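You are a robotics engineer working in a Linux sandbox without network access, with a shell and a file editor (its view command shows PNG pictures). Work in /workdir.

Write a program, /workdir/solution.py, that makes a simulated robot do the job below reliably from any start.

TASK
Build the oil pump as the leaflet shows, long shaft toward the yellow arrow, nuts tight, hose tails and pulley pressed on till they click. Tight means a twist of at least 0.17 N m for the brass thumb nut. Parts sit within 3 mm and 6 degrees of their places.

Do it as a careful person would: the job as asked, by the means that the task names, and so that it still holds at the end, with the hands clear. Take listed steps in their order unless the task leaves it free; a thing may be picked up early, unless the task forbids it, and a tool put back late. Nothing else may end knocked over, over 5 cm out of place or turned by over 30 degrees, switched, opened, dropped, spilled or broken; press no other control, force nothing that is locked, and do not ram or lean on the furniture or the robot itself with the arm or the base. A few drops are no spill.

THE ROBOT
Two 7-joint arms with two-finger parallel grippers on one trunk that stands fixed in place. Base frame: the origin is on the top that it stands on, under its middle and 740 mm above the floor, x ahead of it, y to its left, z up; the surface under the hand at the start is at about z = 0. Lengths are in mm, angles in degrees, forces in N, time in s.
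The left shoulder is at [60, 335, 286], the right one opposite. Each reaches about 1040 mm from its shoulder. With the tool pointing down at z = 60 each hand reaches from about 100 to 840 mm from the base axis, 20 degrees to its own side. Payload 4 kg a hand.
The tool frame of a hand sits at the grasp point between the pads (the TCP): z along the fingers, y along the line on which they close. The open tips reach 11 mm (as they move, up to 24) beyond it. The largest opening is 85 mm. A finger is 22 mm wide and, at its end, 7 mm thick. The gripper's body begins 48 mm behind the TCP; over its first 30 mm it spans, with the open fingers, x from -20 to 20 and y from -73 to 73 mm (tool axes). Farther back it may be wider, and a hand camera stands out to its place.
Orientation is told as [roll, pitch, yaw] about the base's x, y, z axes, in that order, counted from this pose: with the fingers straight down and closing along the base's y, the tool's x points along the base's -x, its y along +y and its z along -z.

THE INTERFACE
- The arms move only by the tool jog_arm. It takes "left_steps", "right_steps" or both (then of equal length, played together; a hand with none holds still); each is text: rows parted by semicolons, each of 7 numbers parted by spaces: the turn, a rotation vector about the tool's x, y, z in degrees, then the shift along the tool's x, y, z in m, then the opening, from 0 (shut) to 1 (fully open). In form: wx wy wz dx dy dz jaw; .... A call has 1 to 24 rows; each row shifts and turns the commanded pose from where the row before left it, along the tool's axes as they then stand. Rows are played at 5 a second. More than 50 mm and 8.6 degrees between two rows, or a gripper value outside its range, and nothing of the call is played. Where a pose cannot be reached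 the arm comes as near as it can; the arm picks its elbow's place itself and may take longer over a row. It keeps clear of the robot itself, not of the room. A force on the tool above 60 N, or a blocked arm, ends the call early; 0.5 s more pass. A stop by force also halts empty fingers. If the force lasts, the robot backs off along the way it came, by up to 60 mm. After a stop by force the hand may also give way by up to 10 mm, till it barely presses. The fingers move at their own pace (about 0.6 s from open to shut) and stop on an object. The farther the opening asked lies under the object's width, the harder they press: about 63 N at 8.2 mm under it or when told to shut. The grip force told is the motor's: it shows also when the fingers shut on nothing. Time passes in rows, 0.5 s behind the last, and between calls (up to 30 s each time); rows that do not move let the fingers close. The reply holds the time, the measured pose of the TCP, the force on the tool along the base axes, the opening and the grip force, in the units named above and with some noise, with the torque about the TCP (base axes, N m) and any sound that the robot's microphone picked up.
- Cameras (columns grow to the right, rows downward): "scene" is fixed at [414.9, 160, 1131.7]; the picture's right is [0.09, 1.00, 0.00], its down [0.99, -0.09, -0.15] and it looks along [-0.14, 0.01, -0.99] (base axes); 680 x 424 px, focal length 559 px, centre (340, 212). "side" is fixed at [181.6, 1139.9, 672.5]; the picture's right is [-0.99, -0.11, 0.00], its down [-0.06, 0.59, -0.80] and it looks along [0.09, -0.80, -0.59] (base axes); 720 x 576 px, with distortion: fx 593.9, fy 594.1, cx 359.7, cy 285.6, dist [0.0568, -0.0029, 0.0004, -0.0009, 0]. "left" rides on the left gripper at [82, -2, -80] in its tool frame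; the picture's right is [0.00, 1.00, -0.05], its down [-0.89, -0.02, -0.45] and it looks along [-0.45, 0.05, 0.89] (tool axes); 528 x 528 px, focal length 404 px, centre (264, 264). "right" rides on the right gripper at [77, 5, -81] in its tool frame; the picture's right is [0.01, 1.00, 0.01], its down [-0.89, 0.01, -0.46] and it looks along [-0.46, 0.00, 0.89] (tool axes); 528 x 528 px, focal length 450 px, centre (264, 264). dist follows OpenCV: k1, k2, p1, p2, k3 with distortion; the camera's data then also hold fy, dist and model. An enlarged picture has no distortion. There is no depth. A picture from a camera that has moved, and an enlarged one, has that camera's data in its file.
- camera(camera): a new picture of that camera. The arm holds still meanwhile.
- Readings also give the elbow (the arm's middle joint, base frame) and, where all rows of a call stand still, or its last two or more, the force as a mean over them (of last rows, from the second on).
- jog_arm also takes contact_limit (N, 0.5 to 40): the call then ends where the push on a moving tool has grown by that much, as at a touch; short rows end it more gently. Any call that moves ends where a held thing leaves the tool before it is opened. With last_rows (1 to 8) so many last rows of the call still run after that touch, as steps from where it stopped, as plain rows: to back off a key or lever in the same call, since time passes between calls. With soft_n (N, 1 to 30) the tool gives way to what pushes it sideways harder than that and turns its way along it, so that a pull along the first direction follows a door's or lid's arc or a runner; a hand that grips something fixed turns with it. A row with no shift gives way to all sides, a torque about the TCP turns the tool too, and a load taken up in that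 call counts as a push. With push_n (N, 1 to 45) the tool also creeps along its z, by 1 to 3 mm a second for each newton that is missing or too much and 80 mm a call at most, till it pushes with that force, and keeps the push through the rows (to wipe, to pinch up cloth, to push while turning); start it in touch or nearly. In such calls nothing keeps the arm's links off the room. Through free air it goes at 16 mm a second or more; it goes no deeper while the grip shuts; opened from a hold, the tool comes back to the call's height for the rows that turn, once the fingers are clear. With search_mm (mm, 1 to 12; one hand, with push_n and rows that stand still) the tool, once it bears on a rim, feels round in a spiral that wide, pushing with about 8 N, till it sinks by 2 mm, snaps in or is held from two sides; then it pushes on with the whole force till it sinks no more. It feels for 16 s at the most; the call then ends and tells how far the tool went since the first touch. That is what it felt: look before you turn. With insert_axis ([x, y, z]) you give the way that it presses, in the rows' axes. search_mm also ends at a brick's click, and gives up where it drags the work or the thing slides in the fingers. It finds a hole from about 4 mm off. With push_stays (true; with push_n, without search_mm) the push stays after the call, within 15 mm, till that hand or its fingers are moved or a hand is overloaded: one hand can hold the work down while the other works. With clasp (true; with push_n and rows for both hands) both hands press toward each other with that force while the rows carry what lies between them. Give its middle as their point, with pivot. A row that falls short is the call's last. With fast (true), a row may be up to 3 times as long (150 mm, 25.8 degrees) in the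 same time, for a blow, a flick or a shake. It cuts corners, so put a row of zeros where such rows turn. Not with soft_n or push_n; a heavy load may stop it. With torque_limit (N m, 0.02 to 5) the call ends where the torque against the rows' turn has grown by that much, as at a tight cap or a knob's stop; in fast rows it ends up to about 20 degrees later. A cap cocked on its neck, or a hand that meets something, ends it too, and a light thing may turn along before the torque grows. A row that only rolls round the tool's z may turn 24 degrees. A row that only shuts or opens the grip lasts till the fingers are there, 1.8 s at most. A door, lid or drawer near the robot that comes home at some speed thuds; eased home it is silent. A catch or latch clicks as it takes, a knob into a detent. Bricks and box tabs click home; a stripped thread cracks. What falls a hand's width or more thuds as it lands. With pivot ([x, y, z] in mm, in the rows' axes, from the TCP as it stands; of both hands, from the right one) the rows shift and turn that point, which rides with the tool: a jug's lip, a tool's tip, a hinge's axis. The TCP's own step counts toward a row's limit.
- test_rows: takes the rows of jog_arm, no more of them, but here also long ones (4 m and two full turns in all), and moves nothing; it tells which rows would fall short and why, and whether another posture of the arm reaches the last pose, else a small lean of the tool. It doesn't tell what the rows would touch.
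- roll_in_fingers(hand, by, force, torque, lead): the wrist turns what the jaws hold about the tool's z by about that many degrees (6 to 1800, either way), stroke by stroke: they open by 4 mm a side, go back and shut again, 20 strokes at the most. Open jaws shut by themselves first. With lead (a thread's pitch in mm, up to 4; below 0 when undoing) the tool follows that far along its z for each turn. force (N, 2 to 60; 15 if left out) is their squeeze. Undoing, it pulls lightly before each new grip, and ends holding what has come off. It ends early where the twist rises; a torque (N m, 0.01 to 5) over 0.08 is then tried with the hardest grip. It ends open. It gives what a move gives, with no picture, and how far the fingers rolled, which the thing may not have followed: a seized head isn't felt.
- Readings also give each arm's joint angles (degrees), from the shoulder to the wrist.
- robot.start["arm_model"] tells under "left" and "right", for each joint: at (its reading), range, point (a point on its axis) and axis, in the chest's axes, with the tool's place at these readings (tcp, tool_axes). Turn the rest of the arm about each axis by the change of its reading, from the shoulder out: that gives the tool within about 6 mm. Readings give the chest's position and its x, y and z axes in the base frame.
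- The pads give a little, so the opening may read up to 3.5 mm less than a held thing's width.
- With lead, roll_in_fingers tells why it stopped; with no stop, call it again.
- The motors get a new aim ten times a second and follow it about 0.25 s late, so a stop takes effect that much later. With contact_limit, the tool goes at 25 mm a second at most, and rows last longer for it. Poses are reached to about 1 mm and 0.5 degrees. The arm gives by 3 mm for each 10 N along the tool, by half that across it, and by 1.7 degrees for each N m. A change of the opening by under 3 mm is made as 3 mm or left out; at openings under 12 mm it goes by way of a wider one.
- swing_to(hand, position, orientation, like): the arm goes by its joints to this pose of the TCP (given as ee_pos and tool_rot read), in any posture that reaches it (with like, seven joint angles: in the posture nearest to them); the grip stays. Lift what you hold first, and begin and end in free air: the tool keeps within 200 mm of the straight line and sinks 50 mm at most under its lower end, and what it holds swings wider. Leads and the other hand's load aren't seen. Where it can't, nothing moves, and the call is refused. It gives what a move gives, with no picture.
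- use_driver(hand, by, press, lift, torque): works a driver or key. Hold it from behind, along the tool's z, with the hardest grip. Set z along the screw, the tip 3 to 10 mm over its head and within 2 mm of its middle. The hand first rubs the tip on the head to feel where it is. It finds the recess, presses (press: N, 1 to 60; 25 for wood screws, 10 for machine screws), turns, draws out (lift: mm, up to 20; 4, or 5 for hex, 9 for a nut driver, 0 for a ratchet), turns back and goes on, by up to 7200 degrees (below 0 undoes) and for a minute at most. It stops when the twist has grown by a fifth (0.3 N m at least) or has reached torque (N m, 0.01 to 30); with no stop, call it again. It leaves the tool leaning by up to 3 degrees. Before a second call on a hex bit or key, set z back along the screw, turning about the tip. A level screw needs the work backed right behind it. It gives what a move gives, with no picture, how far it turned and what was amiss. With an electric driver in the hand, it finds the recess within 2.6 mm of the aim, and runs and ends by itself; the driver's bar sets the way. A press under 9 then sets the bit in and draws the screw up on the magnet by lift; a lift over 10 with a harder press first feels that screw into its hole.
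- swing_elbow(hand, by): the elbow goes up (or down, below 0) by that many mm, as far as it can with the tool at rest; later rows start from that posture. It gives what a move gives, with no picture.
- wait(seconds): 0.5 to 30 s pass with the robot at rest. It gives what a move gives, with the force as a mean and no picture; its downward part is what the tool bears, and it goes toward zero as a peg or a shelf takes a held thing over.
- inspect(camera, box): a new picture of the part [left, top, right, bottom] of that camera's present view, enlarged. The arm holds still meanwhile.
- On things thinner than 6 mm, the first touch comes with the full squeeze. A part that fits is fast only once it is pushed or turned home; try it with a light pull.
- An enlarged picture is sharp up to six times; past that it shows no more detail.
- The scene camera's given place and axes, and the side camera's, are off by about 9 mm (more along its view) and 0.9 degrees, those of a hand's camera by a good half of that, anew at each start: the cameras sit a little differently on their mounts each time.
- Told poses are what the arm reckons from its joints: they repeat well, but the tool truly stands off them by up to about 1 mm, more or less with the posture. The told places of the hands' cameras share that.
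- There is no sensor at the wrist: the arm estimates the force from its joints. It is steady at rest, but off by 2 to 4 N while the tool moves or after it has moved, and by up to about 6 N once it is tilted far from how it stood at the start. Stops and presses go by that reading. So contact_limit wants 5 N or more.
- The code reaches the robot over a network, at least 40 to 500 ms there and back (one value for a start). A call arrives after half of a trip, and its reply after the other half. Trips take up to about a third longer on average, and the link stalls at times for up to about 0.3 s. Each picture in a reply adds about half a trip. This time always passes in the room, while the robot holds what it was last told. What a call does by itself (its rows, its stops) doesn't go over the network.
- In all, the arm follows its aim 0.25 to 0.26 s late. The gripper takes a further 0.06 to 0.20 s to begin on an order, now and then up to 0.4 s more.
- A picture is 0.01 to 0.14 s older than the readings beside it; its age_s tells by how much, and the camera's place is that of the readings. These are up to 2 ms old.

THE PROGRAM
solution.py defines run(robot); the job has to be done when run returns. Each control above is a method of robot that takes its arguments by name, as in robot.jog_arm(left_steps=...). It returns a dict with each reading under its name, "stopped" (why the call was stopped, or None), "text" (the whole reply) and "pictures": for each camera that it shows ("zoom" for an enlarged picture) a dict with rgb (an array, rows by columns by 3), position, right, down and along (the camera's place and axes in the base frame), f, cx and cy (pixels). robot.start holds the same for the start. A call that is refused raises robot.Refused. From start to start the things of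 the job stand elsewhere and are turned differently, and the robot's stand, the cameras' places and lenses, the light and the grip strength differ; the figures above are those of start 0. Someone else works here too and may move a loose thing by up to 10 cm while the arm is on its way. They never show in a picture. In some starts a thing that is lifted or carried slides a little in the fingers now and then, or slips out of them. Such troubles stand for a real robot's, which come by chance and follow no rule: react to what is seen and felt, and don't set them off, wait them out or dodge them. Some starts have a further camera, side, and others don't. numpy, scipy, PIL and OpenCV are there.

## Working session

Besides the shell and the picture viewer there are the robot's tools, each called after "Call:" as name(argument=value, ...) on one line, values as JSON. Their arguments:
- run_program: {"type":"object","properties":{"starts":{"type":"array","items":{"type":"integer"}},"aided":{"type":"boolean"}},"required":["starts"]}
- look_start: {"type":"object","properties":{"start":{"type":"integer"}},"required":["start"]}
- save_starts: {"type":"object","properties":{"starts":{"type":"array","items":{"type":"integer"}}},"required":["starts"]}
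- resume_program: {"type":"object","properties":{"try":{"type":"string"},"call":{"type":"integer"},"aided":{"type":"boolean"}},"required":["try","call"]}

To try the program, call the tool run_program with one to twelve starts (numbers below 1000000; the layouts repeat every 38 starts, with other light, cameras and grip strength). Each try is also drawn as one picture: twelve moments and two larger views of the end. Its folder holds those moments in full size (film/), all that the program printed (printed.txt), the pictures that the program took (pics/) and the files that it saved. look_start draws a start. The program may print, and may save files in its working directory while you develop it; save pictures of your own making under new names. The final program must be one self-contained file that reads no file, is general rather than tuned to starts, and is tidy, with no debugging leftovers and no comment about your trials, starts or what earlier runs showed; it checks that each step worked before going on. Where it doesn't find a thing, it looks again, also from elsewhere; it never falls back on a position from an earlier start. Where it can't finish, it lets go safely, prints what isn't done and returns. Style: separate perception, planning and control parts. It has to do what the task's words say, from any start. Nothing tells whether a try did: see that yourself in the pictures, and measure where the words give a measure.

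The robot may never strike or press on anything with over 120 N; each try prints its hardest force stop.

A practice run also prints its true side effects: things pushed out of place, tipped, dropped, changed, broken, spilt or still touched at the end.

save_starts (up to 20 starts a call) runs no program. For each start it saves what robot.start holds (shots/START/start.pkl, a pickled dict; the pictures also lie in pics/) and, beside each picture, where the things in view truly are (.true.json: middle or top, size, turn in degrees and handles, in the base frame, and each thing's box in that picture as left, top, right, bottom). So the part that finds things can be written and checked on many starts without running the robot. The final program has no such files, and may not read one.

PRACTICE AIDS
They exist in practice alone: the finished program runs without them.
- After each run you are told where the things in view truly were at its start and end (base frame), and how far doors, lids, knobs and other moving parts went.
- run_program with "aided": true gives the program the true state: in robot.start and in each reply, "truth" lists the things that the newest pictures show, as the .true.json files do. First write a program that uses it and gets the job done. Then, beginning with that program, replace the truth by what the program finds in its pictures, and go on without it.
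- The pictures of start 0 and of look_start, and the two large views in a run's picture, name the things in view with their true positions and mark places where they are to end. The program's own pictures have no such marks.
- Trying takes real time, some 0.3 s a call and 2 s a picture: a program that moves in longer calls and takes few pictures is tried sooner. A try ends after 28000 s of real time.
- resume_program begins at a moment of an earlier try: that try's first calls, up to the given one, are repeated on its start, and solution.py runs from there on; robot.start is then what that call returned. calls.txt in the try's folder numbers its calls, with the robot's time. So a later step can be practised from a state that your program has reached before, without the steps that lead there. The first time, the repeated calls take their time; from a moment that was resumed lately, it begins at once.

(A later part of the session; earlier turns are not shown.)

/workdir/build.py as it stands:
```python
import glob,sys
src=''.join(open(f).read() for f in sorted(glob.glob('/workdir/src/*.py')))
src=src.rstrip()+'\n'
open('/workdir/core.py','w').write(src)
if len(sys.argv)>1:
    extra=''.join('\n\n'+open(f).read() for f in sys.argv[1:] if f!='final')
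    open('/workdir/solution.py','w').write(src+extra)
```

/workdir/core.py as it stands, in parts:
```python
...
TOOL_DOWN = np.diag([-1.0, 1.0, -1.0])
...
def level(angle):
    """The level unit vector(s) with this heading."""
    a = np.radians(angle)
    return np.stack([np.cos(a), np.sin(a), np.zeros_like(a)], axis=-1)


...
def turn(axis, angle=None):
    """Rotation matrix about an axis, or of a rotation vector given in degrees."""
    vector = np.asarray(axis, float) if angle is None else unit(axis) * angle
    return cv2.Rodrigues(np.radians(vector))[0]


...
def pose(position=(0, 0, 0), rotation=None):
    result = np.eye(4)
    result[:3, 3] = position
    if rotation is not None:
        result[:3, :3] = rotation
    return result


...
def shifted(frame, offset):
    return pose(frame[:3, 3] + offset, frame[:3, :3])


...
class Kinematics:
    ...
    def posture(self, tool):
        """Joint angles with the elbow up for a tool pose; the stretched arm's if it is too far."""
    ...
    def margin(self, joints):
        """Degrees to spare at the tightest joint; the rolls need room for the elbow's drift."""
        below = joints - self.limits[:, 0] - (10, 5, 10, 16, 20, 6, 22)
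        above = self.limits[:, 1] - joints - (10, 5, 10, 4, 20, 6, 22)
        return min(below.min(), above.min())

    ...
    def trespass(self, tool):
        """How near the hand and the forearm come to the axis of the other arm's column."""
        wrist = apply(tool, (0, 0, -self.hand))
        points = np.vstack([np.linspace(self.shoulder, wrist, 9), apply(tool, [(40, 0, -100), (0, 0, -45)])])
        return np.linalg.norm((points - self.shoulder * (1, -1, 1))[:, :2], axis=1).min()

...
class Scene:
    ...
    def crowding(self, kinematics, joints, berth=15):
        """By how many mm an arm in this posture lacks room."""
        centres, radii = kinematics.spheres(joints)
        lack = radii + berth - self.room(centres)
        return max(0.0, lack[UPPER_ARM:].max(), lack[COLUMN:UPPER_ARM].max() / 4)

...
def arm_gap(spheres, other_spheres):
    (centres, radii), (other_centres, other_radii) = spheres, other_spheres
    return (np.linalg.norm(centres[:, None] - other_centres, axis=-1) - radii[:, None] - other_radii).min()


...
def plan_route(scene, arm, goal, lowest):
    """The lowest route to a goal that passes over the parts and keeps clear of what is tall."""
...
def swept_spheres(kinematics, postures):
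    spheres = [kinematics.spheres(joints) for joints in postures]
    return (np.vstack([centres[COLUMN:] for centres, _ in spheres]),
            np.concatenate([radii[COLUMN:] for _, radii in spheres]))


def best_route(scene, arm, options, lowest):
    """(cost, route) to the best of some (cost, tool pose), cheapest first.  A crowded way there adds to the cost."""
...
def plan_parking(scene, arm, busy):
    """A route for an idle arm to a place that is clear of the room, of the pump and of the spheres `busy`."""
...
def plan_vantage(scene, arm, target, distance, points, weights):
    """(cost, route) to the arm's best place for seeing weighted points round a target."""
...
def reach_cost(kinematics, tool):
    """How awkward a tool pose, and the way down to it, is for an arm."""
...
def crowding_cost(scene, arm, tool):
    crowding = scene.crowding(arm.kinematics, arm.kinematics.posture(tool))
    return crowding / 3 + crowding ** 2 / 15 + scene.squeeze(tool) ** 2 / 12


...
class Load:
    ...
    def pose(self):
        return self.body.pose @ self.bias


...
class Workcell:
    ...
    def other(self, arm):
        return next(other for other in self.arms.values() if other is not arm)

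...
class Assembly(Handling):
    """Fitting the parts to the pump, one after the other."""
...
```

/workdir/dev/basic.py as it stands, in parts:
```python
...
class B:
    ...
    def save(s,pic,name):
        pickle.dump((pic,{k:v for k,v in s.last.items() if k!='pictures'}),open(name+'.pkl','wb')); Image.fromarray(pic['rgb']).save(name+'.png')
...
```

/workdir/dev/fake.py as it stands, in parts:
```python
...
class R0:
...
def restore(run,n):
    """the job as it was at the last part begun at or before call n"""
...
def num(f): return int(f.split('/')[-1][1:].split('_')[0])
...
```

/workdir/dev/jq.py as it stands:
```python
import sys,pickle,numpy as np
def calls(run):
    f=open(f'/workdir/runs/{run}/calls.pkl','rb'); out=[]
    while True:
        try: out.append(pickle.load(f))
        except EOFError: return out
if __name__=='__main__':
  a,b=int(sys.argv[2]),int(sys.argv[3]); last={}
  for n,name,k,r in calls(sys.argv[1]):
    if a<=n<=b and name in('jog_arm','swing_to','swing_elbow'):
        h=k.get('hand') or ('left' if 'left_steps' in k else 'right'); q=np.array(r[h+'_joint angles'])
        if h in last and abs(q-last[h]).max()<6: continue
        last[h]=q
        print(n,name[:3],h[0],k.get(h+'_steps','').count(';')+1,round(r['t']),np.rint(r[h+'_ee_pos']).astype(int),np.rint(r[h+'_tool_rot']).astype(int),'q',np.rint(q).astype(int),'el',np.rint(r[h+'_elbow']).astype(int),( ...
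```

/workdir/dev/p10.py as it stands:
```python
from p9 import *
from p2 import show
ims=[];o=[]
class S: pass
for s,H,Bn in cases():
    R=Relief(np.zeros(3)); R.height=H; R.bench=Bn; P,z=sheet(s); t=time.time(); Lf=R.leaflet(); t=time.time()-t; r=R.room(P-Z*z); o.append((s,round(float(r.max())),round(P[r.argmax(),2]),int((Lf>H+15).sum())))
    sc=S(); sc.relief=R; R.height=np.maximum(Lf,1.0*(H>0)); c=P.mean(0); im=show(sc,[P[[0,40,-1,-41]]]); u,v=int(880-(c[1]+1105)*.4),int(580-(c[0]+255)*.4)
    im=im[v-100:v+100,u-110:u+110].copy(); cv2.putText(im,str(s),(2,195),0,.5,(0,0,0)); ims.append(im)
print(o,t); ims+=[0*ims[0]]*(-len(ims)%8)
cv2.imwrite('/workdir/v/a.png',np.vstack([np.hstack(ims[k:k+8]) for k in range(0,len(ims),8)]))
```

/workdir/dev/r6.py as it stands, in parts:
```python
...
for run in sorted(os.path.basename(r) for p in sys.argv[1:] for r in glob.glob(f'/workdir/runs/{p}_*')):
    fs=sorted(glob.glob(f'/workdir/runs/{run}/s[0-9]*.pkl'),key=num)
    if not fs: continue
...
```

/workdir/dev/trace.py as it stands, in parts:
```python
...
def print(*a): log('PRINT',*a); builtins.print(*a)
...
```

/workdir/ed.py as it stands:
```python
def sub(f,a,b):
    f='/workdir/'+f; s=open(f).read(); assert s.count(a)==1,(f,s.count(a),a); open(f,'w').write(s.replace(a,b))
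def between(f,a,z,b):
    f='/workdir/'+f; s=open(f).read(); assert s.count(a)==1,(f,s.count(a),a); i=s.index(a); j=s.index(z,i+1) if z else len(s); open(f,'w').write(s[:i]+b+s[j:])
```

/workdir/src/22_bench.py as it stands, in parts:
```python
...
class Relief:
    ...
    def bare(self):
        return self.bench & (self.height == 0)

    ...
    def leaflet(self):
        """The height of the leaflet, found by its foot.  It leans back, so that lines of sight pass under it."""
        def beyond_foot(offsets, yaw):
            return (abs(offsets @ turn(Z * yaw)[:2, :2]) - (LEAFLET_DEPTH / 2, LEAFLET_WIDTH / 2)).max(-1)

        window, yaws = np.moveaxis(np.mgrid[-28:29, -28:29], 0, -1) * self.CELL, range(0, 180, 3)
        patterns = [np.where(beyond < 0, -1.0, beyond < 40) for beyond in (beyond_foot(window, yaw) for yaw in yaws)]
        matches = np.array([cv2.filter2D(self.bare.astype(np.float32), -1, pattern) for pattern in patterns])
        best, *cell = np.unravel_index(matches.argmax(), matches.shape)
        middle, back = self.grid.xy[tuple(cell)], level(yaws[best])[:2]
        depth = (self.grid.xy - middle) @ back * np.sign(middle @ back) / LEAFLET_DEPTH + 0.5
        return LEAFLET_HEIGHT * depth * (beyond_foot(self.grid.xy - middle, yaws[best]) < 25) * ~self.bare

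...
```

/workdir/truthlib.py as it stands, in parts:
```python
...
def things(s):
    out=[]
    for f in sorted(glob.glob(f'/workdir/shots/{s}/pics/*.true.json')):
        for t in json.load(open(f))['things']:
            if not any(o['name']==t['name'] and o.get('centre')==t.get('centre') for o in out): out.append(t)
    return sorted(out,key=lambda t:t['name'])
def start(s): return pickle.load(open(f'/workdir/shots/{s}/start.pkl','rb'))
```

View /workdir/v/a.png

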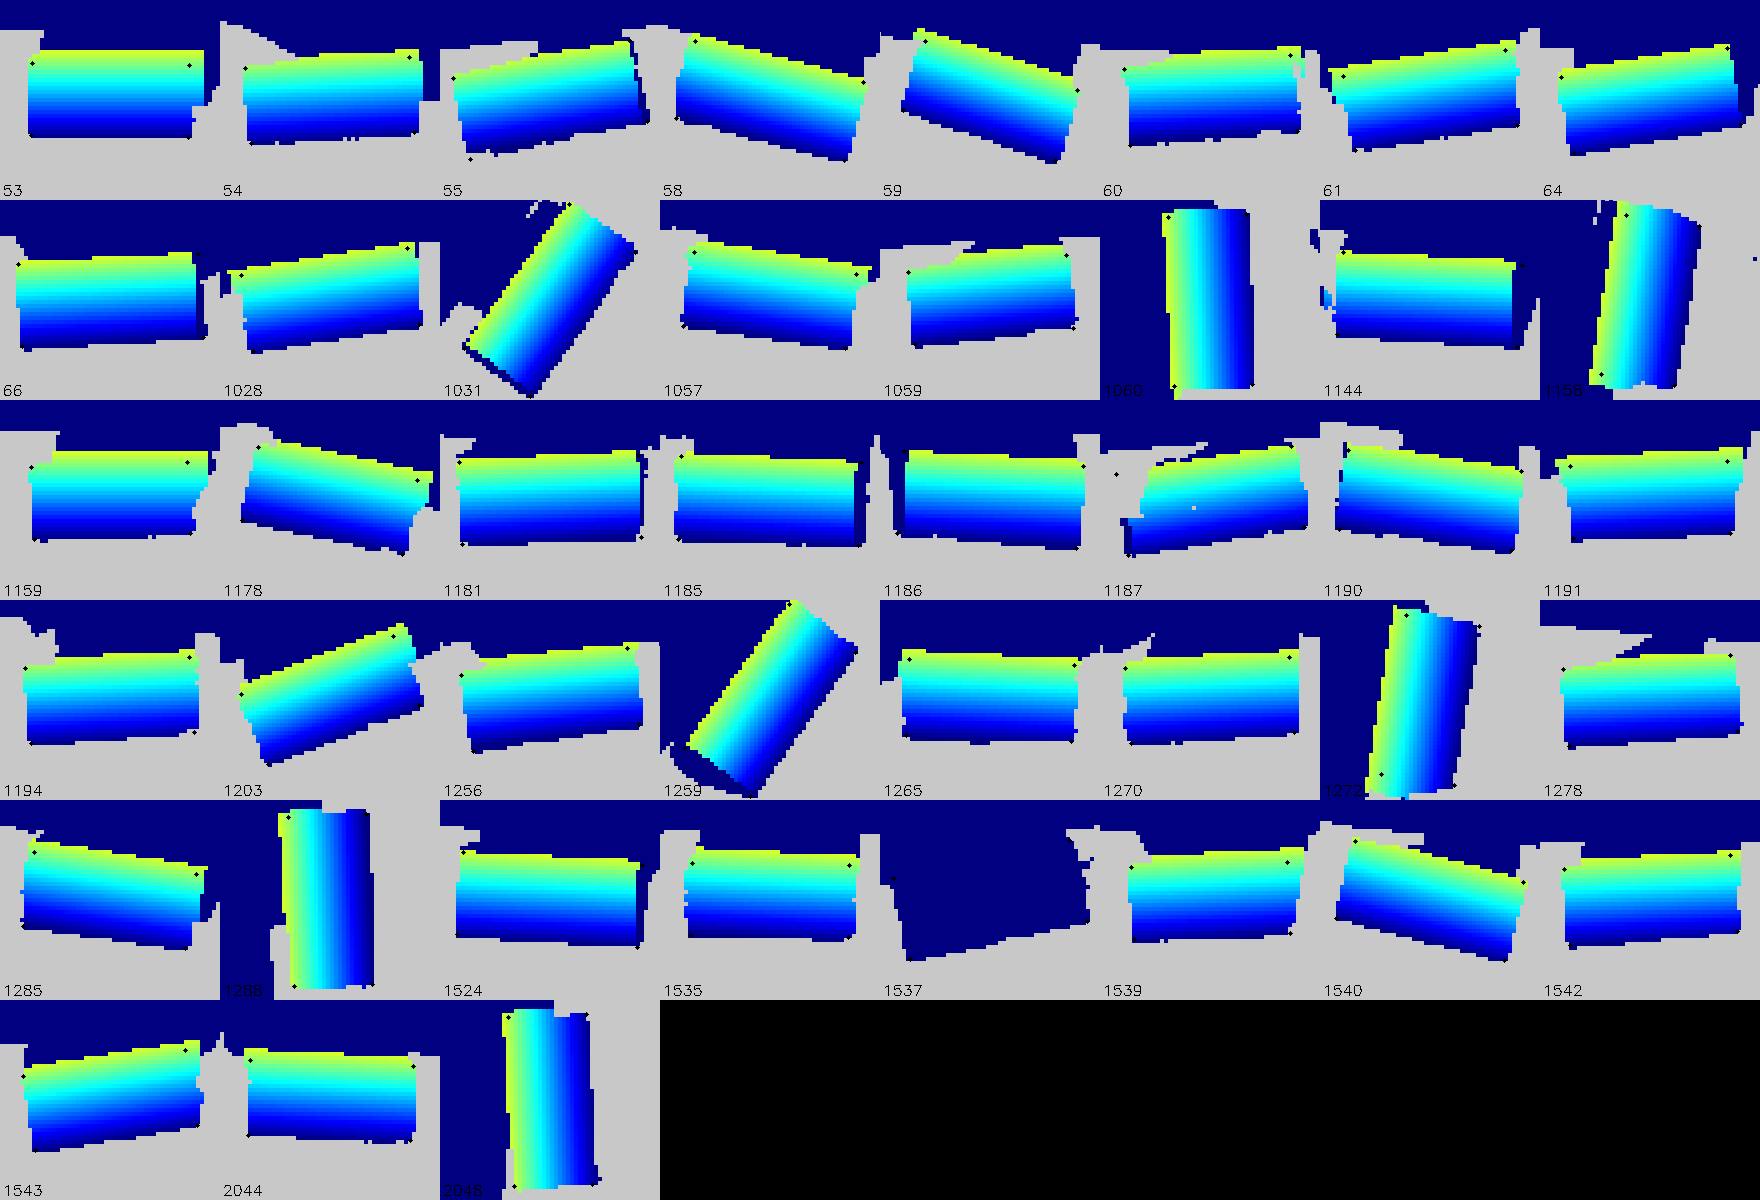

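```bash
cd /workdir; export OMP_NUM_THREADS=1; python3 - <<'E'
from ed import *
sub('src/22_bench.py','''        matches = np.array([cv2.filter2D(self.bare.astype(np.float32), -1, pattern) for pattern in patterns])
''','''        bareness = np.where(self.bare, 1.0, -0.3 * self.bench).astype(np.float32)
        matches = np.array([cv2.filter2D(bareness, -1, pattern) for pattern in patterns])
''')
E
python3 build.py; cd dev; python3 p10.py | tail -1; python3 - <<'E'
from fake import *
c=Assembly(R0(2048))
for h,a in c.arms.items():
    k=a.kinematics; print(h,k.shoulder,k.upper,k.fore,k.hand,k.limits.tolist(),k.signs)
for t in things(2048): print(t['name'],t['centre'],t['size'])
E
cd ..; python3 - <<'E'
from PIL import Image
W=Image.new('RGB',(1440,580))
for i,f in enumerate(['scene','side']):
    try: W.paste(Image.open(f'shots/2048/pics/000_{f}.png').convert('RGB'),(i*720,0))
    except Exception as e: print(e)
W.save('v/a.png')
E
```

```text
[(53, 10, -4, 30), (54, 10, -8, 51), (55, 22, 183, 227), (58, 10, -2, 9), (59, 10, -3, 3), (60, 14, 0, 23), (61, 10, -2, 76), (64, -10, -10, 11), (66, 10, 128, 2), (1028, 10, -9, 13), (1031, 14, 280, 40), (1057, 14, -4, 20), (1059, 10, -4, 158), (1060, -10, -8, 11), (1144, 10, 0, 27), (1158, 10, -8, 66), (1159, 22, 240, 48), (1178, 10, 0, 15), (1181, 14, -8, 9), (1185, 20, 278, 108), (1186, 10, -8, 0), (1187, 77, 246, 62), (1190, 14, 239, 90), (1191, -10, -1, 6), (1194, 10, -8, 45), (1203, 10, -2, 21), (1256, 24, 257, 86), (1259, -10, -2, 15), (1265, 10, -8, 9), (1270, -10, -8, 90), (1272, 10, -8, 9), (1278, 17, 258, 87), (1285, 10, -4, 18), (1288, 10, 72, 21), (1524, 10, 0, 26), (1535, 14, 161, 128), (1537, 10, -6, 22), (1539, 10, -8, 34), (1540, 10, -2, 50), (1542, 10, 0, 29), (1543, 10, -2, 7), (2044, 10, -9, 0), (2048, 10, -8,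 45)] 0.11198949813842773
left [ 59.9 330.  285.8] 420.74972545189627 314.3342959712203 309.5000872672117 [[-175.0, 175.0], [-126.0, 126.0], [-175.0, 175.0], [2.0, 145.0], [-175.0, 175.0], [-117.0, 117.0], [-175.0, 175.0]] [-1.  1.  1.  1.  1.  1.  1.]
right [  59.9 -330.   285.8] 420.776092611799 314.3006839969504 309.5002209609229 [[-175.0, 175.0], [-126.0, 126.0], [-175.0, 175.0], [2.0, 145.0], [-175.0, 175.0], [-117.0, 117.0], [-175.0, 175.0]] [ 1.  1. -1.  1. -1.  1. -1.]
belt pulley [628.0, 149.0, -1.0] [48.0, 48.0, 16.0]
brass thumb nut [484.0, 53.0, 2.0] [25.0, 25.0, 21.0]
brass thumb nut [285.0, 191.0, 2.0] [25.0, 25.0, 21.0]
brass thumb nut [281.0, 137.0, 2.0] [25.0, 25.0, 21.0]
brass thumb nut [129.0, -131.0, 2.0] [25.0, 25.0, 21.0]
bronze bush [830.0, 115.0, -2.0] [20.0, 20.0, 14.0]
bronze bush [697.0, 150.0, -2.0] [20.0, 20.0, 14.0]
dowel pin [817.0, -30.0, 18.0] [10.0, 10.0, 42.0]
dowel pin [862.0, -27.0, 18.0] [10.0, 10.0, 42.0]
gear case [458.0, -162.0, 1.0] [122.0, 90.0, 20.0]
hose tail [524.0, 134.0, 0.0] [17.0, 20.0, 42.0]
hose tail [658.0, -178.0, 0.0] [17.0, 20.0, 42.0]
long shaft gear [427.0, 112.0, 34.0] [43.0, 41.0, 86.0]
oil pump leaflet [536.0, 313.0, 126.0] [425.0, 195.0, 269.0]
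pump cover [282.0, -233.0, 4.0] [122.0, 90.0, 26.0]
short shaft gear [928.0, -184.0, 14.0] [43.0, 41.0, 46.0]
```

View /workdir/v/a.png

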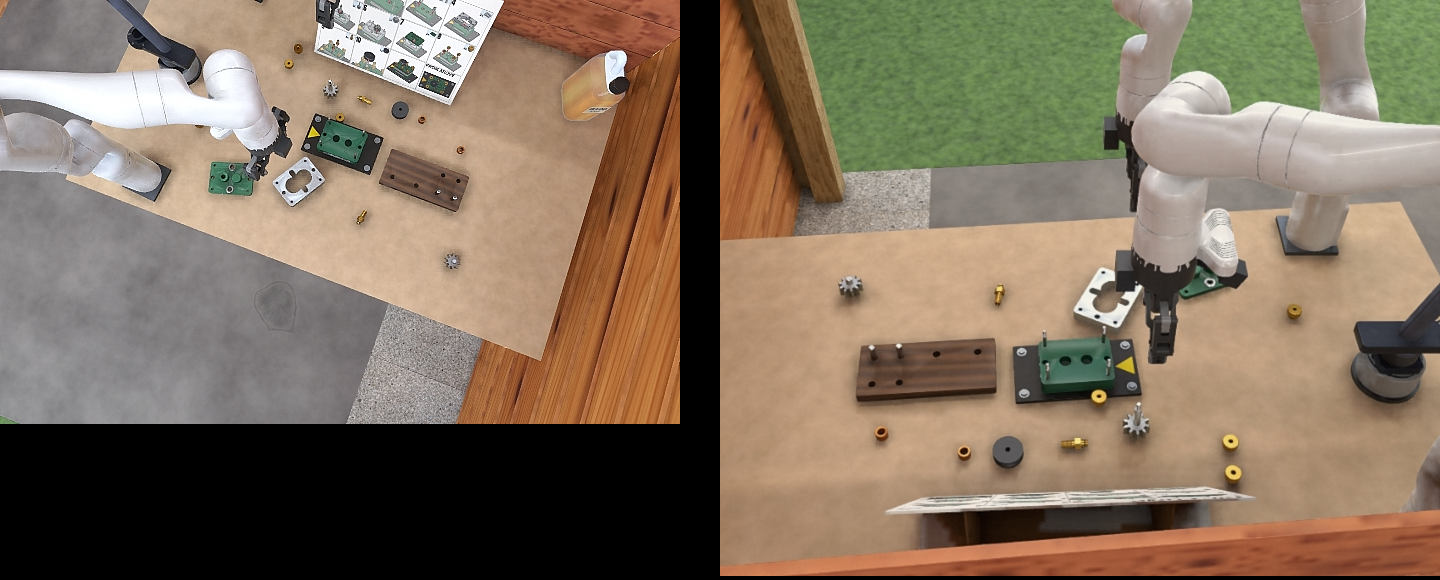

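```bash
cd /workdir; export OMP_NUM_THREADS=1; cp core.py dev/core_old.py; python3 - <<'E'
from ed import *
between('src/50_plan.py','def plan_parking(','def plan_vantage(','''def plan_parking(scene, arm, busy):
    """A route for an idle arm to a place that is clear of the room, of the pump and of the spheres `busy`.

    Where there is no such place low down, the arm rears up, with its hand tilted outward.
    """
    kinematics, stances = arm.kinematics, ((230, 370, 0), (300, 370, 0), (380, 370, 0), (430, 540, 20), (380, 700, 40))

    def option(azimuth, spin, radius, height, tilt):
        place = kinematics.shoulder * (1, 1, 0) + level(azimuth) * radius + Z * height
        tool = pose(place, turn(level(azimuth - 90) * tilt) @ turn(Z * (azimuth + 180 + spin)) @ TOOL_DOWN)
        joints = kinematics.posture(tool)
        room = arm_gap(swept_spheres(kinematics, [joints]), busy)
        away = np.linalg.norm((place - scene.pump.middle)[:2])
        return (scene.crowding(kinematics, joints, 35) ** 2 + 6 * max(0.0, 60 - room) - 0.15 * min(room, 250)
                - 0.05 * min(away, 400) - 0.03 * min(kinematics.trespass(tool), 800)
                + abs(joints - arm.joints).max() / 15 + 1.5 * tilt, tool)

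    options = [min((option(azimuth, spin, *stance) for spin in (-80, 0, 80) for stance in stances), key=rating)
               for azimuth in np.arange(-60, 136, 15) * np.sign(kinematics.shoulder[1])]
    return best_route(scene, arm, sorted(options, key=rating), scene.bench + 225)[1]


''')
E
python3 build.py; sed -n '/^def plan_parking/,/^def plan_vantage/p' src/50_plan.py | tail -8; cd dev; cat > p11.py <<'E'
from p5 import *
import core,core_old,collections
def put(a,t): a.pose=a.aim=t; a.joints=a.kinematics.posture(t)
def over(sc,a,p):
    T=[pose(p+90*Z,turn(Z*y)@TOOL_DOWN) for y in range(0,360,45)]
    c,t=min(((reach_cost(a.kinematics,shifted(t,-90*Z))+crowding_cost(sc,a,t),t) for t in T),key=rating); return t if c<150 else None
for run in sys.argv[1:]:
    S=sorted(glob.glob(f'/workdir/runs/{run}/s[0-9]*.pkl'),key=num); c=restore(run,num(S[0])); sc=c.scene; o=[]; n=0
    for b in sc.loose:
        for a in c.arms.values():
            i=c.other(a); g=over(sc,a,b.middle); p=over(sc,a,sc.pump.middle+40*Z); q=over(sc,i,sc.pump.middle+40*Z)
            if g is None or p is None or q is None or np.linalg.norm((b.middle-i.kinematics.shoulder)[:2])>420: continue
            put(a,p); put(i,q); r=plan_route(sc,a,g,sc.bench+150); res=[]; n+=1
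            for m in (core_old,core):
                k=m.plan_parking(sc,i,r.spheres); j=i.kinematics.posture(k.goal); res.append((round(arm_gap(swept_spheres(i.kinematics,[j]),r.spheres)),round(k.goal[2,3]),round(k.crowding),round(i.kinematics.margin(j))))
            if res[0][0]<40 or res[1][1]>400: o.append('%s%s %d>%d@%d c%d m%d'%(b.kind[:3],a.hand[0].upper(),res[0][0],*res[1]))
    print(run[9:],n,o,flush=True)
E
(timeout 400 python3 p11.py 031_start1288 031_start1272 031_start1259 031_start1256 031_start1278 029_start1203 > /tmp/a.txt 2>&1 & timeout 400 python3 p11.py 032_start1530 031_start1290 029_start1191 031_start1285 029_start1181 032_start1539 > /tmp/b.txt 2>&1; wait); cat /tmp/a.txt /tmp/b.txt; python3 p3.py | tail -2; python3 - <<'E'
from fake import *
o=[]
for s in range(38):
    p=np.array(start(s)['pictures']['scene']['position']); o.append((s,*p.round().astype(int).tolist()))
print(sorted(o,key=lambda x:x[3])[:14])
E
```

```text
                + abs(joints - arm.joints).max() / 15 + 1.5 * tilt, tool)

    options = [min((option(azimuth, spin, *stance) for spin in (-80, 0, 80) for stance in stances), key=rating)
               for azimuth in np.arange(-60, 136, 15) * np.sign(kinematics.shoulder[1])]
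    return best_route(scene, arm, sorted(options, key=rating), scene.bench + 225)[1]


def plan_vantage(scene, arm, target, distance, points, weights):
1288 4 ['covL 40>151@700 c0 m14', 'nutL 15>65@540 c0 m17']
1272 7 ['casL 7>78@540 c0 m17']
1259 7 []
1256 9 []
1278 11 []
1203 13 []
1530 0 []
1290 10 []
1191 7 ['nutR 41>146@700 c0 m14']
1285 0 []
1181 7 []
1539 9 []
parked [ 282. -270.  370.]
retreat [ 475. -219.  540.] [15.  5.  0. 61. -0. 94. 80.] crowd 0 gap 60 0.1s
[(14, 386, 767, 682), (3, 1031, 358, 738), (7, -73, -137, 1017), (8, -50, -30, 1031), (11, 108, -96, 1048), (32, 62, 77, 1060), (19, 84, -80, 1065), (37, -62, -169, 1066), (21, 69, 99, 1073), (15, -65, 72, 1075), (16, -5, -10, 1080), (33, -56, -260, 1083), (12, 17, 192, 1098), (1, 93, 30, 1099)]
```

```bash
cd /workdir; pgrep -fa python | grep -v pgrep | head; python3 build.py dev/log.py dev/trace.py; cp -r src src_036; python3 -c "import ast;ast.parse(open('solution.py').read())"; awk 'length>120' core.py | head
```

```text
(no output)
```

Call:
run_program(starts=[2044,2048,2032,2026,2038,2027])

```text
start 2044: the program ran to its end; ended at 1799 s after 782 calls; force stops 0; side effects: none; picture: runs/039_start2044/film.png
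truly, at the start (base frame, mm): gear case middle [63.0, 154.0, 1.0], turned 56.0 degrees; pump cover middle [378.0, 227.0, 4.0], turned -72.0 degrees; long shaft gear middle [238.0, 20.0, 33.0], turned 84.0 degrees; short shaft gear middle [209.0, -105.0, 13.0], turned 21.0 degrees; bronze bush middle [349.0, 345.0, -2.0], turned 39.0 degrees; dowel pin middle [328.0, -290.0, 17.0], turned 14.0 degrees; bronze bush middle [449.0, 342.0, -2.0], turned 152.0 degrees; dowel pin middle [322.0, -333.0, 17.0], turned 67.0 degrees; hose tail middle [444.0, 65.0, -1.0], turned 101.0 degrees; hose tail middle [455.0, -258.0, -1.0], turned -69.0 degrees; brass thumb nut middle [201.0, 396.0, 1.0], turned 163.0 degrees; brass thumb nut middle [594.0, -304.0, 1.0], turned 112.0 degrees; brass thumb nut middle [255.0, 175.0, 1.0], turned -13.0 degrees; brass thumb nut middle [225.0, 69.0, 1.0], turned -165.0 degrees; belt pulley middle [424.0, -56.0, -1.0], turned -84.0 degrees; oil pump leaflet middle [593.0, -42.0, 119.0], turned -92.0 degrees
truly, at the end (base frame, mm): gear case middle [304.0, 13.0, 34.0], turned 91.0 degrees; pump cover middle [304.0, 12.0, 56.0], turned -89.0 degrees; long shaft gear middle [304.0, 30.0, 53.0], turned -34.0 degrees; short shaft gear middle [304.0, -5.0, 34.0], turned -53.0 degrees; bronze bush middle [304.0, -5.0, 17.0], turned -67.0 degrees; dowel pin middle [302.0, 63.0, 31.0], turned -44.0 degrees; bronze bush middle [303.0, 30.0, 17.0], turned -11.0 degrees; dowel pin middle [305.0, -38.0, 31.0], turned -97.0 degrees; hose tail middle [273.0, 12.0, 66.0], turned 1.0 degrees; hose tail middle [335.0, 13.0, 66.0], turned -121.0 degrees; brass thumb nut middle [335.0, 62.0, 64.0], turned -102.0 degrees; brass thumb nut middle [272.0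, -37.0, 64.0], turned 121.0 degrees; brass thumb nut middle [337.0, -35.0, 64.0], turned 155.0 degrees; brass thumb nut middle [269.0, 60.0, 64.0], turned 88.0 degrees; belt pulley middle [304.0, 30.0, 91.0], turned 168.0 degrees; jerrycan cap middle [645.0, -554.0, 181.0], turned -14.0 degrees
Trying again: the short shaft gear slipped out of the fingers.
Trying again: the hose tail slipped out of the fingers.
The oil pump is built.

start 2048: the program ran to its end; ended at 1654 s after 709 calls; force stops 0; side effects: none; picture: runs/039_start2048/film.png
truly, at the start (base frame, mm): gear case middle [458.0, -162.0, 1.0], turned -116.0 degrees; pump cover middle [282.0, -233.0, 4.0], turned 22.0 degrees; long shaft gear middle [427.0, 112.0, 34.0], turned 165.0 degrees; short shaft gear middle [928.0, -184.0, 14.0], turned 72.0 degrees; bronze bush middle [830.0, 115.0, -2.0], turned 145.0 degrees; dowel pin middle [817.0, -30.0, 18.0], turned 4.0 degrees; bronze bush middle [697.0, 150.0, -2.0], turned -3.0 degrees; dowel pin middle [862.0, -27.0, 18.0], turned 4.0 degrees; hose tail middle [524.0, 134.0, 0.0], turned 1.0 degrees; hose tail middle [658.0, -178.0, 0.0], turned 84.0 degrees; brass thumb nut middle [484.0, 53.0, 2.0], turned -74.0 degrees; brass thumb nut middle [285.0, 191.0, 2.0], turned 38.0 degrees; brass thumb nut middle [281.0, 137.0, 2.0], turned 113.0 degrees; brass thumb nut middle [129.0, -131.0, 2.0], turned -48.0 degrees; belt pulley middle [628.0, 149.0, -1.0], turned -120.0 degrees; oil pump leaflet middle [536.0, 313.0, 126.0], turned 2.0 degrees
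truly, at the end (base frame, mm): gear case middle [520.0, -10.0, 35.0], turned -175.0 degrees; pump cover middle [520.0, -10.0, 58.0], turned 4.0 degrees; long shaft gear middle [502.0, -11.0, 55.0], turned -176.0 degrees; short shaft gear middle [538.0, -8.0, 35.0], turned 168.0 degrees; bronze bush middle [538.0, -8.0, 18.0], turned 152.0 degrees; dowel pin middle [469.0, -14.0, 32.0], turned 39.0 degrees; bronze bush middle [502.0, -11.0, 18.0], turned -103.0 degrees; dowel pin middle [572.0, -6.0, 32.0], turned -73.0 degrees; hose tail middle [518.0, 22.0, 69.0], turned 94.0 degrees; hose tail middle [523.0, -42.0, 69.0], turned -146.0 degrees; brass thumb nut middle [468.0, 20.0, 66.0], turned -158.0 degrees; brass thumb nut middle [573.0, -40.0, 66.0], turned -147.0 degrees; brass thumb nut middle [473.0, -47.0, 66.0], turned 176.0 degrees; brass thumb nut middle [567.0, 28.0, 66.0], turned -87.0 degrees; belt pulley middle [502.0, -11.0, 94.0], turned -146.0 degrees; oil pump leaflet middle [536.0, 313.0, 126.0], turned 2.0 degrees
Trying again: the dowel pin slipped out of the fingers.
Trying again: the gear case was not where it had been.
Trying again: the pump cover had been mistaken.
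The oil pump is built.

start 2032: the program ran to its end; ended at 1515 s after 709 calls; force stops 0; side effects: none; picture: runs/039_start2032/film.png
truly, at the start (base frame, mm): gear case middle [353.0, -232.0, 1.0], turned 44.0 degrees; pump cover middle [162.0, 138.0, 4.0], turned 141.0 degrees; long shaft gear middle [662.0, -180.0, 33.0], turned 83.0 degrees; short shaft gear middle [565.0, -11.0, 14.0], turned 124.0 degrees; bronze bush middle [487.0, 87.0, -2.0], turned 155.0 degrees; dowel pin middle [767.0, -121.0, 17.0], turned -6.0 degrees; bronze bush middle [768.0, -283.0, -2.0], turned -9.0 degrees; dowel pin middle [809.0, -126.0, 17.0], turned -6.0 degrees; hose tail middle [698.0, 68.0, 0.0], turned 72.0 degrees; hose tail middle [455.0, -220.0, 0.0], turned 73.0 degrees; brass thumb nut middle [268.0, -78.0, 2.0], turned 109.0 degrees; brass thumb nut middle [269.0, 72.0, 2.0], turned -67.0 degrees; brass thumb nut middle [50.0, -115.0, 2.0], turned 158.0 degrees; brass thumb nut middle [221.0, -224.0, 2.0], turned 127.0 degrees; belt pulley middle [865.0, -310.0, -1.0], turned -46.0 degrees; oil pump leaflet middle [526.0, 231.0, 119.0], turned -9.0 degrees
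truly, at the end (base frame, mm): gear case middle [475.0, -70.0, 34.0], turned -6.0 degrees; pump cover middle [475.0, -70.0, 55.0], turned -6.0 degrees; long shaft gear middle [459.0, -68.0, 52.0], turned -103.0 degrees; short shaft gear middle [493.0, -72.0, 33.0], turned 73.0 degrees; bronze bush middle [493.0, -71.0, 17.0], turned -72.0 degrees; dowel pin middle [427.0, -64.0, 31.0], turned -28.0 degrees; bronze bush middle [459.0, -67.0, 17.0], turned 24.0 degrees; dowel pin middle [524.0, -75.0, 31.0], turned 18.0 degrees; hose tail middle [479.0, -40.0, 65.0], turned -126.0 degrees; hose tail middle [472.0, -100.0, 65.0], turned -156.0 degrees; brass thumb nut middle [526.0, -43.0, 63.0], turned -147.0 degrees; brass thumb nut middle [425.0, -96.0, 63.0], turned 151.0 degrees; brass thumb nut middle [432.0, -33.0, 63.0], turned -66.0 degrees; brass thumb nut middle [519.0, -107.0, 63.0], turned 163.0 degrees; belt pulley middle [459.0, -68.0, 90.0], turned -22.0 degrees; oil pump leaflet middle [526.0, 231.0, 119.0], turned -9.0 degrees
Trying again: the hose tail slipped out of the fingers.
The oil pump is built.

start 2026: the program ran to its end; ended at 1696 s after 744 calls; force stops 0; side effects: none; picture: runs/039_start2026/film.png
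truly, at the start (base frame, mm): gear case middle [426.0, 96.0, 1.0], turned 82.0 degrees; pump cover middle [476.0, 411.0, 4.0], turned 71.0 degrees; long shaft gear middle [91.0, 157.0, 32.0], turned 130.0 degrees; short shaft gear middle [101.0, -160.0, 13.0], turned 118.0 degrees; bronze bush middle [286.0, 265.0, -2.0], turned 124.0 degrees; dowel pin middle [222.0, -202.0, 17.0], turned 57.0 degrees; bronze bush middle [484.0, -109.0, -2.0], turned 85.0 degrees; hose tail middle [240.0, 124.0, -1.0], turned -56.0 degrees; hose tail middle [421.0, -128.0, -1.0], turned -102.0 degrees; brass thumb nut middle [395.0, -24.0, 1.0], turned 159.0 degrees; brass thumb nut middle [378.0, 256.0, 1.0], turned 139.0 degrees; brass thumb nut middle [525.0, 206.0, 1.0], turned -160.0 degrees; brass thumb nut middle [552.0, 281.0, 1.0], turned -47.0 degrees; belt pulley middle [129.0, 33.0, -1.0], turned 37.0 degrees; oil pump leaflet middle [629.0, -3.0, 129.0], turned -97.0 degrees; small jerrycan middle [562.0, -515.0, 101.0], turned -92.0 degrees
truly, at the end (base frame, mm): gear case middle [320.0, 84.0, 33.0], turned -97.0 degrees; pump cover middle [320.0, 84.0, 55.0], turned -97.0 degrees; long shaft gear middle [322.0, 101.0, 52.0], turned -136.0 degrees; short shaft gear middle [318.0, 67.0, 33.0], turned 105.0 degrees; bronze bush middle [322.0, 101.0, 17.0], turned 159.0 degrees; dowel pin middle [326.0, 132.0, 30.0], turned 65.0 degrees; bronze bush middle [318.0, 67.0, 17.0], turned -48.0 degrees; dowel pin middle [314.0, 36.0, 30.0], turned 8.0 degrees; hose tail middle [290.0, 87.0, 64.0], turned -141.0 degrees; hose tail middle [350.0, 80.0, 64.0], turned 53.0 degrees; brass thumb nut middle [294.0, 134.0, 62.0], turned 57.0 degrees; brass thumb nut middle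 [346.0, 34.0, 62.0], turned 91.0 degrees; brass thumb nut middle [283.0, 41.0, 62.0], turned 38.0 degrees; brass thumb nut middle [357.0, 127.0, 62.0], turned -169.0 degrees; belt pulley middle [322.0, 101.0, 88.0], turned 45.0 degrees; jerrycan cap middle [524.0, -514.0, 182.0], turned -92.0 degrees
Trying again: the long shaft gear did not go in.
Trying again: the short shaft gear slipped out of the fingers.
Trying again: the short shaft gear slipped out of the fingers.
Trying again: the brass thumb nut slipped out of the fingers.
Trying again: the hose tail slipped out of the fingers.
The oil pump is built.

start 2038: the program ran to its end; ended at 1724 s after 847 calls; force stops 0; side effects: none; picture: runs/039_start2038/film.png
truly, at the start (base frame, mm): gear case middle [189.0, 351.0, 2.0], turned 3.0 degrees; pump cover middle [328.0, 322.0, 5.0], turned 78.0 degrees; long shaft gear middle [147.0, 159.0, 12.0], turned 81.0 degrees; short shaft gear middle [89.0, 13.0, 15.0], turned -77.0 degrees; bronze bush middle [249.0, -68.0, -1.0], turned -82.0 degrees; dowel pin middle [213.0, -256.0, 18.0], turned -89.0 degrees; bronze bush middle [373.0, -73.0, -1.0], turned -88.0 degrees; dowel pin middle [214.0, -299.0, 18.0], turned -89.0 degrees; hose tail middle [393.0, -31.0, 0.0], turned 163.0 degrees; hose tail middle [406.0, -319.0, 0.0], turned 42.0 degrees; brass thumb nut middle [447.0, 327.0, 3.0], turned -151.0 degrees; brass thumb nut middle [581.0, 355.0, 3.0], turned 73.0 degrees; brass thumb nut middle [106.0, 136.0, 3.0], turned 11.0 degrees; brass thumb nut middle [242.0, 434.0, 3.0], turned -111.0 degrees; belt pulley middle [409.0, 34.0, 0.0], turned -21.0 degrees; oil pump leaflet middle [598.0, 49.0, 125.0], turned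 -85.0 degrees
truly, at the end (base frame, mm): gear case middle [283.0, 82.0, 35.0], turned -95.0 degrees; pump cover middle [283.0, 82.0, 57.0], turned -95.0 degrees; long shaft gear middle [285.0, 99.0, 54.0], turned -50.0 degrees; short shaft gear middle [281.0, 65.0, 35.0], turned -87.0 degrees; bronze bush middle [282.0, 65.0, 18.0], turned -59.0 degrees; dowel pin middle [279.0, 33.0, 32.0], turned -113.0 degrees; bronze bush middle [285.0, 99.0, 18.0], turned -79.0 degrees; dowel pin middle [288.0, 132.0, 32.0], turned -34.0 degrees; hose tail middle [253.0, 85.0, 67.0], turned -50.0 degrees; hose tail middle [314.0, 80.0, 67.0], turned 55.0 degrees; brass thumb nut middle [311.0, 32.0, 64.0], turned 123.0 degrees; brass thumb nut middle [255.0, 133.0, 64.0], turned 94.0 degrees; brass thumb nut middle [320.0, 127.0, 64.0], turned -64.0 degrees; brass thumb nut middle [247.0, 38.0, 64.0], turned -62.0 degrees; belt pulley middle [285.0, 99.0, 92.0], turned -101.0 degrees; jerrycan cap middle [546.0, -535.0, 183.0], turned -75.0 degrees
Trying again: the dowel pin slipped out of the fingers.
Trying again: the dowel pin did not go home.
Trying again: no dowel pin was within reach.
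Trying again: no dowel pin was within reach.
Trying again: no dowel pin was within reach.
Trying again: the dowel pin was not where it had been.
Trying again: the pump cover had been mistaken.
The oil pump is built.

start 2027: the program ran to its end; ended at 1462 s after 633 calls; force stops 0; side effects: none; picture: runs/039_start2027/film.png
truly, at the start (base frame, mm): gear case middle [150.0, -78.0, 9.0], turned -101.0 degrees; pump cover middle [444.0, 14.0, 12.0], turned -95.0 degrees; long shaft gear middle [530.0, -479.0, 42.0], turned 12.0 degrees; short shaft gear middle [165.0, -708.0, 22.0], turned -90.0 degrees; bronze bush middle [491.0, -384.0, 6.0], turned 59.0 degrees; dowel pin middle [371.0, -598.0, 26.0], turned -136.0 degrees; bronze bush middle [89.0, 48.0, 6.0], turned -9.0 degrees; dowel pin middle [384.0, -641.0, 26.0], turned -132.0 degrees; hose tail middle [248.0, -640.0, 7.0], turned 19.0 degrees; hose tail middle [133.0, -575.0, 7.0], turned -133.0 degrees; brass thumb nut middle [422.0, -160.0, 10.0], turned -82.0 degrees; brass thumb nut middle [354.0, -23.0, 10.0], turned 176.0 degrees; brass thumb nut middle [323.0, -76.0, 10.0], turned -16.0 degrees; brass thumb nut middle [303.0, 239.0, 10.0], turned 74.0 degrees; belt pulley middle [154.0, -265.0, 7.0], turned 39.0 degrees; oil pump leaflet middle [612.0, -174.0, 123.0], turned -88.0 degrees
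truly, at the end (base frame, mm): gear case middle [304.0, -269.0, 43.0], turned -89.0 degrees; pump cover middle [303.0, -269.0, 66.0], turned -88.0 degrees; long shaft gear middle [303.0, -251.0, 62.0], turned 90.0 degrees; short shaft gear middle [304.0, -287.0, 43.0], turned 112.0 degrees; bronze bush middle [304.0, -287.0, 26.0], turned 152.0 degrees; dowel pin middle [305.0, -320.0, 40.0], turned -165.0 degrees; bronze bush middle [303.0, -251.0, 26.0], turned 16.0 degrees; dowel pin middle [302.0, -218.0, 40.0], turned 49.0 degrees; hose tail middle [272.0, -270.0, 76.0], turned -44.0 degrees; hose tail middle [335.0, -268.0, 76.0], turned -74.0 degrees; brass thumb nut middle [269.0, -220.0, 73.0], turned -49.0 degrees; brass thumb nut middle [338.0, -317.0, 73.0], turned 145.0 degrees; brass thumb nut middle [336.0, -219.0, 73.0], turned -33.0 degrees; brass thumb nut middle [271.0, -319.0, 73.0], turned 52.0 degrees; belt pulley middle [303.0, -251.0, 101.0], turned 10.0 degrees; parts block middle [380.0, -549.0, 8.0], turned -73.0 degrees
Trying again: the hose tail was not gripped.
The oil pump is built.
```

```bash
cd /workdir; export OMP_NUM_THREADS=1; cd dev; python3 audit.py 039_start2044 039_start2048 039_start2032 039_start2026 039_start2038 039_start2027; python3 p5.py 039; cd ..; ls runs/039_start2044/film; grep -E "chosen|DRAG|PRINT|=====" runs/039_start2038/log.txt | sed -n 5,22p | cut -c1-170
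```

```text
039_start2044 calls 782 Fmax 35 q3 48 snaps 3 nuts ['.........sT0.28T0.28', '.........sx.sT0.28T0.28', '.........sT0.28T0.28', '...sx.....sxsT0.28T0.28']
   odd [(287, 'stopped in row 3 (left hand): the held thing left the tool; the comman'), (647, 'stopped in row 15 (left hand): the held thing left the tool; the comma')]
   #288 short shaft gear slipped out of the fingers. | #478 put down | #557 put down | #646 put down | #648 hose tail slipped out of the fingers. | #662 put down | #712 put down
   felt ['0.5', '-0.2', '-0.2', '-0.0'] low [(688, 'pump', 0.302)]
039_start2048 calls 709 Fmax 44 q3 38 snaps 3 nuts ['..........sT0.28T0.28', '..........sT0.28T0.28', '..........sT0.28T0.28', '...............sT0.28T0.28']
   odd [(171, 'stopped in row 4 (right hand): the held thing left the tool; the comma')]
   #172 dowel pin slipped out of the fingers. | #188 put down | #242 gear case was not where it had been. | #307 pump cover had been mistaken. | #657 put down
   felt ['0.2', '-0.4', '-0.4', '-0.3'] low [(234, 'seated', 0.391), (242, 'recognise', 0.052), (708, 'pump', 0.4)]
039_start2032 calls 709 Fmax 47 q3 45 snaps 3 nuts ['...........sT0.28T0.28', '...........sT0.28T0.28', '...........sT0.28T0.28', '...........sT0.28T0.28']
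   odd [(601, 'stopped in row 6 (left hand): the held thing left the tool; the comman')]
   #367 lowered False [-49.48 -33.33 39.24] | #585 put down | #602 hose tail slipped out of the fingers. | #652 put down
   felt ['0.7', '-0.3', '-0.1', '-0.3'] low []
039_start2026 calls 744 Fmax 42 q3 73 snaps 3 nuts ['........sT0.28T0.28', '........sT0.28T0.28', '........sT0.28T0.28', '........sT0.28xsT0.28T0.28']
   odd [(266, 'stopped in row 3 (left hand): the held thing left the tool; the comman'), (285, 'stopped in row 6 (left hand): the held thing left the tool; the comman'), (527, 'stopped in row 20 (right hand): the held thing left the tool; the comm'), (613, 'stopped in row 6 (left hand): the held thing left the tool; the comman')]
   #228 long shaft gear did not go in. | #228 put down | #267 short shaft gear slipped out of the fingers. | #286 short shaft gear slipped out of the fingers. | #526 put down | #528 brass thumb nut slipped out of the fingers. | #612 put down | #614 hose tail slipped out of the fingers. | #629 put down | #675 put down | #677 REFUSED swing_to it found no way there; nothing | #679 REFUSED swing_to it found no way there; nothing
   felt ['-0.5', '0.1', '-0.2', '0.4'] low [(222, 'held True', 0.158), (226, 'held True', 0.136), (228, 'held True', 0.159), (233, 'held True', 0.16), (304, 'pump', 0.279), (731, 'pump', 0.398)]
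039_start2038 calls 847 Fmax 46 q3 65 snaps 3 nuts ['..........sT0.28T0.28', '.........sT0.28T0.28', '............sT0.28T0.28', '..........sT0.28T0.28']
   odd [(172, 'stopped in row 11 (left hand): the held thing left the tool; the comma')]
   #154 lowered False [51.8 1.23 -1.55] | #170 lowered False [51.88 -1.16 -1.84] | #173 dowel pin slipped out of the fingers. | #180 dowel pin did not go home. | #218 PRINT Trying again: no dowel pin was within reach. | #231 PRINT Trying again: no dowel pin was within reach. | #243 PRINT Trying again: no dowel pin was within reach. | #266 dowel pin was not where it had been. | #283 put down | #302 REFUSED swing_to it found no way there; nothing | #304 REFUSED swing_to it found no way there; nothing | #306 REFUSED swing_to it found no way there; nothing | #404 pump cover had been mistaken. | #653 put down | #740 put down | #784 put down
   felt ['0.0', '-0.3', '-3.2', '0.1', '-0.1', '0.7'] low [(174, 'seated', 0.19), (176, 'seated', 0.183), (266, 'recognise', 0.313)]
039_start2027 calls 633 Fmax 46 q3 36 snaps 3 nuts ['........sT0.28T0.28', '........sT0.28T0.28', '........sT0.28T0.28', '........sT0.28T0.28']
   odd []
   #522 hose tail was not gripped. | #536 put down | #576 put down
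   felt ['-0.4', '-0.3', '-0.2', '0.2'] low [(623, 'pump', 0.401)]
039_start2044 []
039_start2048 []
00_0s.png
01_58s.png
02_99s.png
03_196s.png
04_276s.png
05_432s.png
06_607s.png
07_884s.png
08_1037s.png
09_1281s.png
10_1503s.png
11_1799s.png
209 #132 ===== dowel (52, 0)
210 #132 chosen left cost 37.631 direct True open 23.494 width 9.494 tilt 0.0 [ 213.29 -256.34   17.61]
272 #173 PRINT Trying again: the dowel pin slipped out of the fingers.
282 #180 PRINT Trying again: the dowel pin did not go home.
301 #187 chosen left cost 42.431 direct True open 23.494 width 9.494 tilt 0.0 [ 214.19 -299.23   17.61]
355 #218 ===== dowel (-52, 0)
356 #218 DRAG
357 #218 PRINT Trying again: no dowel pin was within reach.
369 #225 DRAG
385 #231 PRINT Trying again: no dowel pin was within reach.
396 #238 DRAG
411 #243 PRINT Trying again: no dowel pin was within reach.
475 #264 chosen left cost 328.945 direct False open 53.876 width 39.876 tilt 29.449 [502.98 257.26  -2.33]
489 #266 PRINT Trying again: the dowel pin was not where it had been.
516 #274 chosen right cost 139.722 direct False open 13.494 width 9.494 tilt 0.048 [329.6  238.89  -2.33]
561 #290 chosen left cost 90.784 direct True open 23.494 width 9.494 tilt 60.0 [ 580.   -310.     -1.83]
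636 #334 ===== case (0, 0)
636 #334 chosen right cost 40.334 direct True open 35.932 width 21.932 tilt 0.007 [188.97 351.1    2.62]
```

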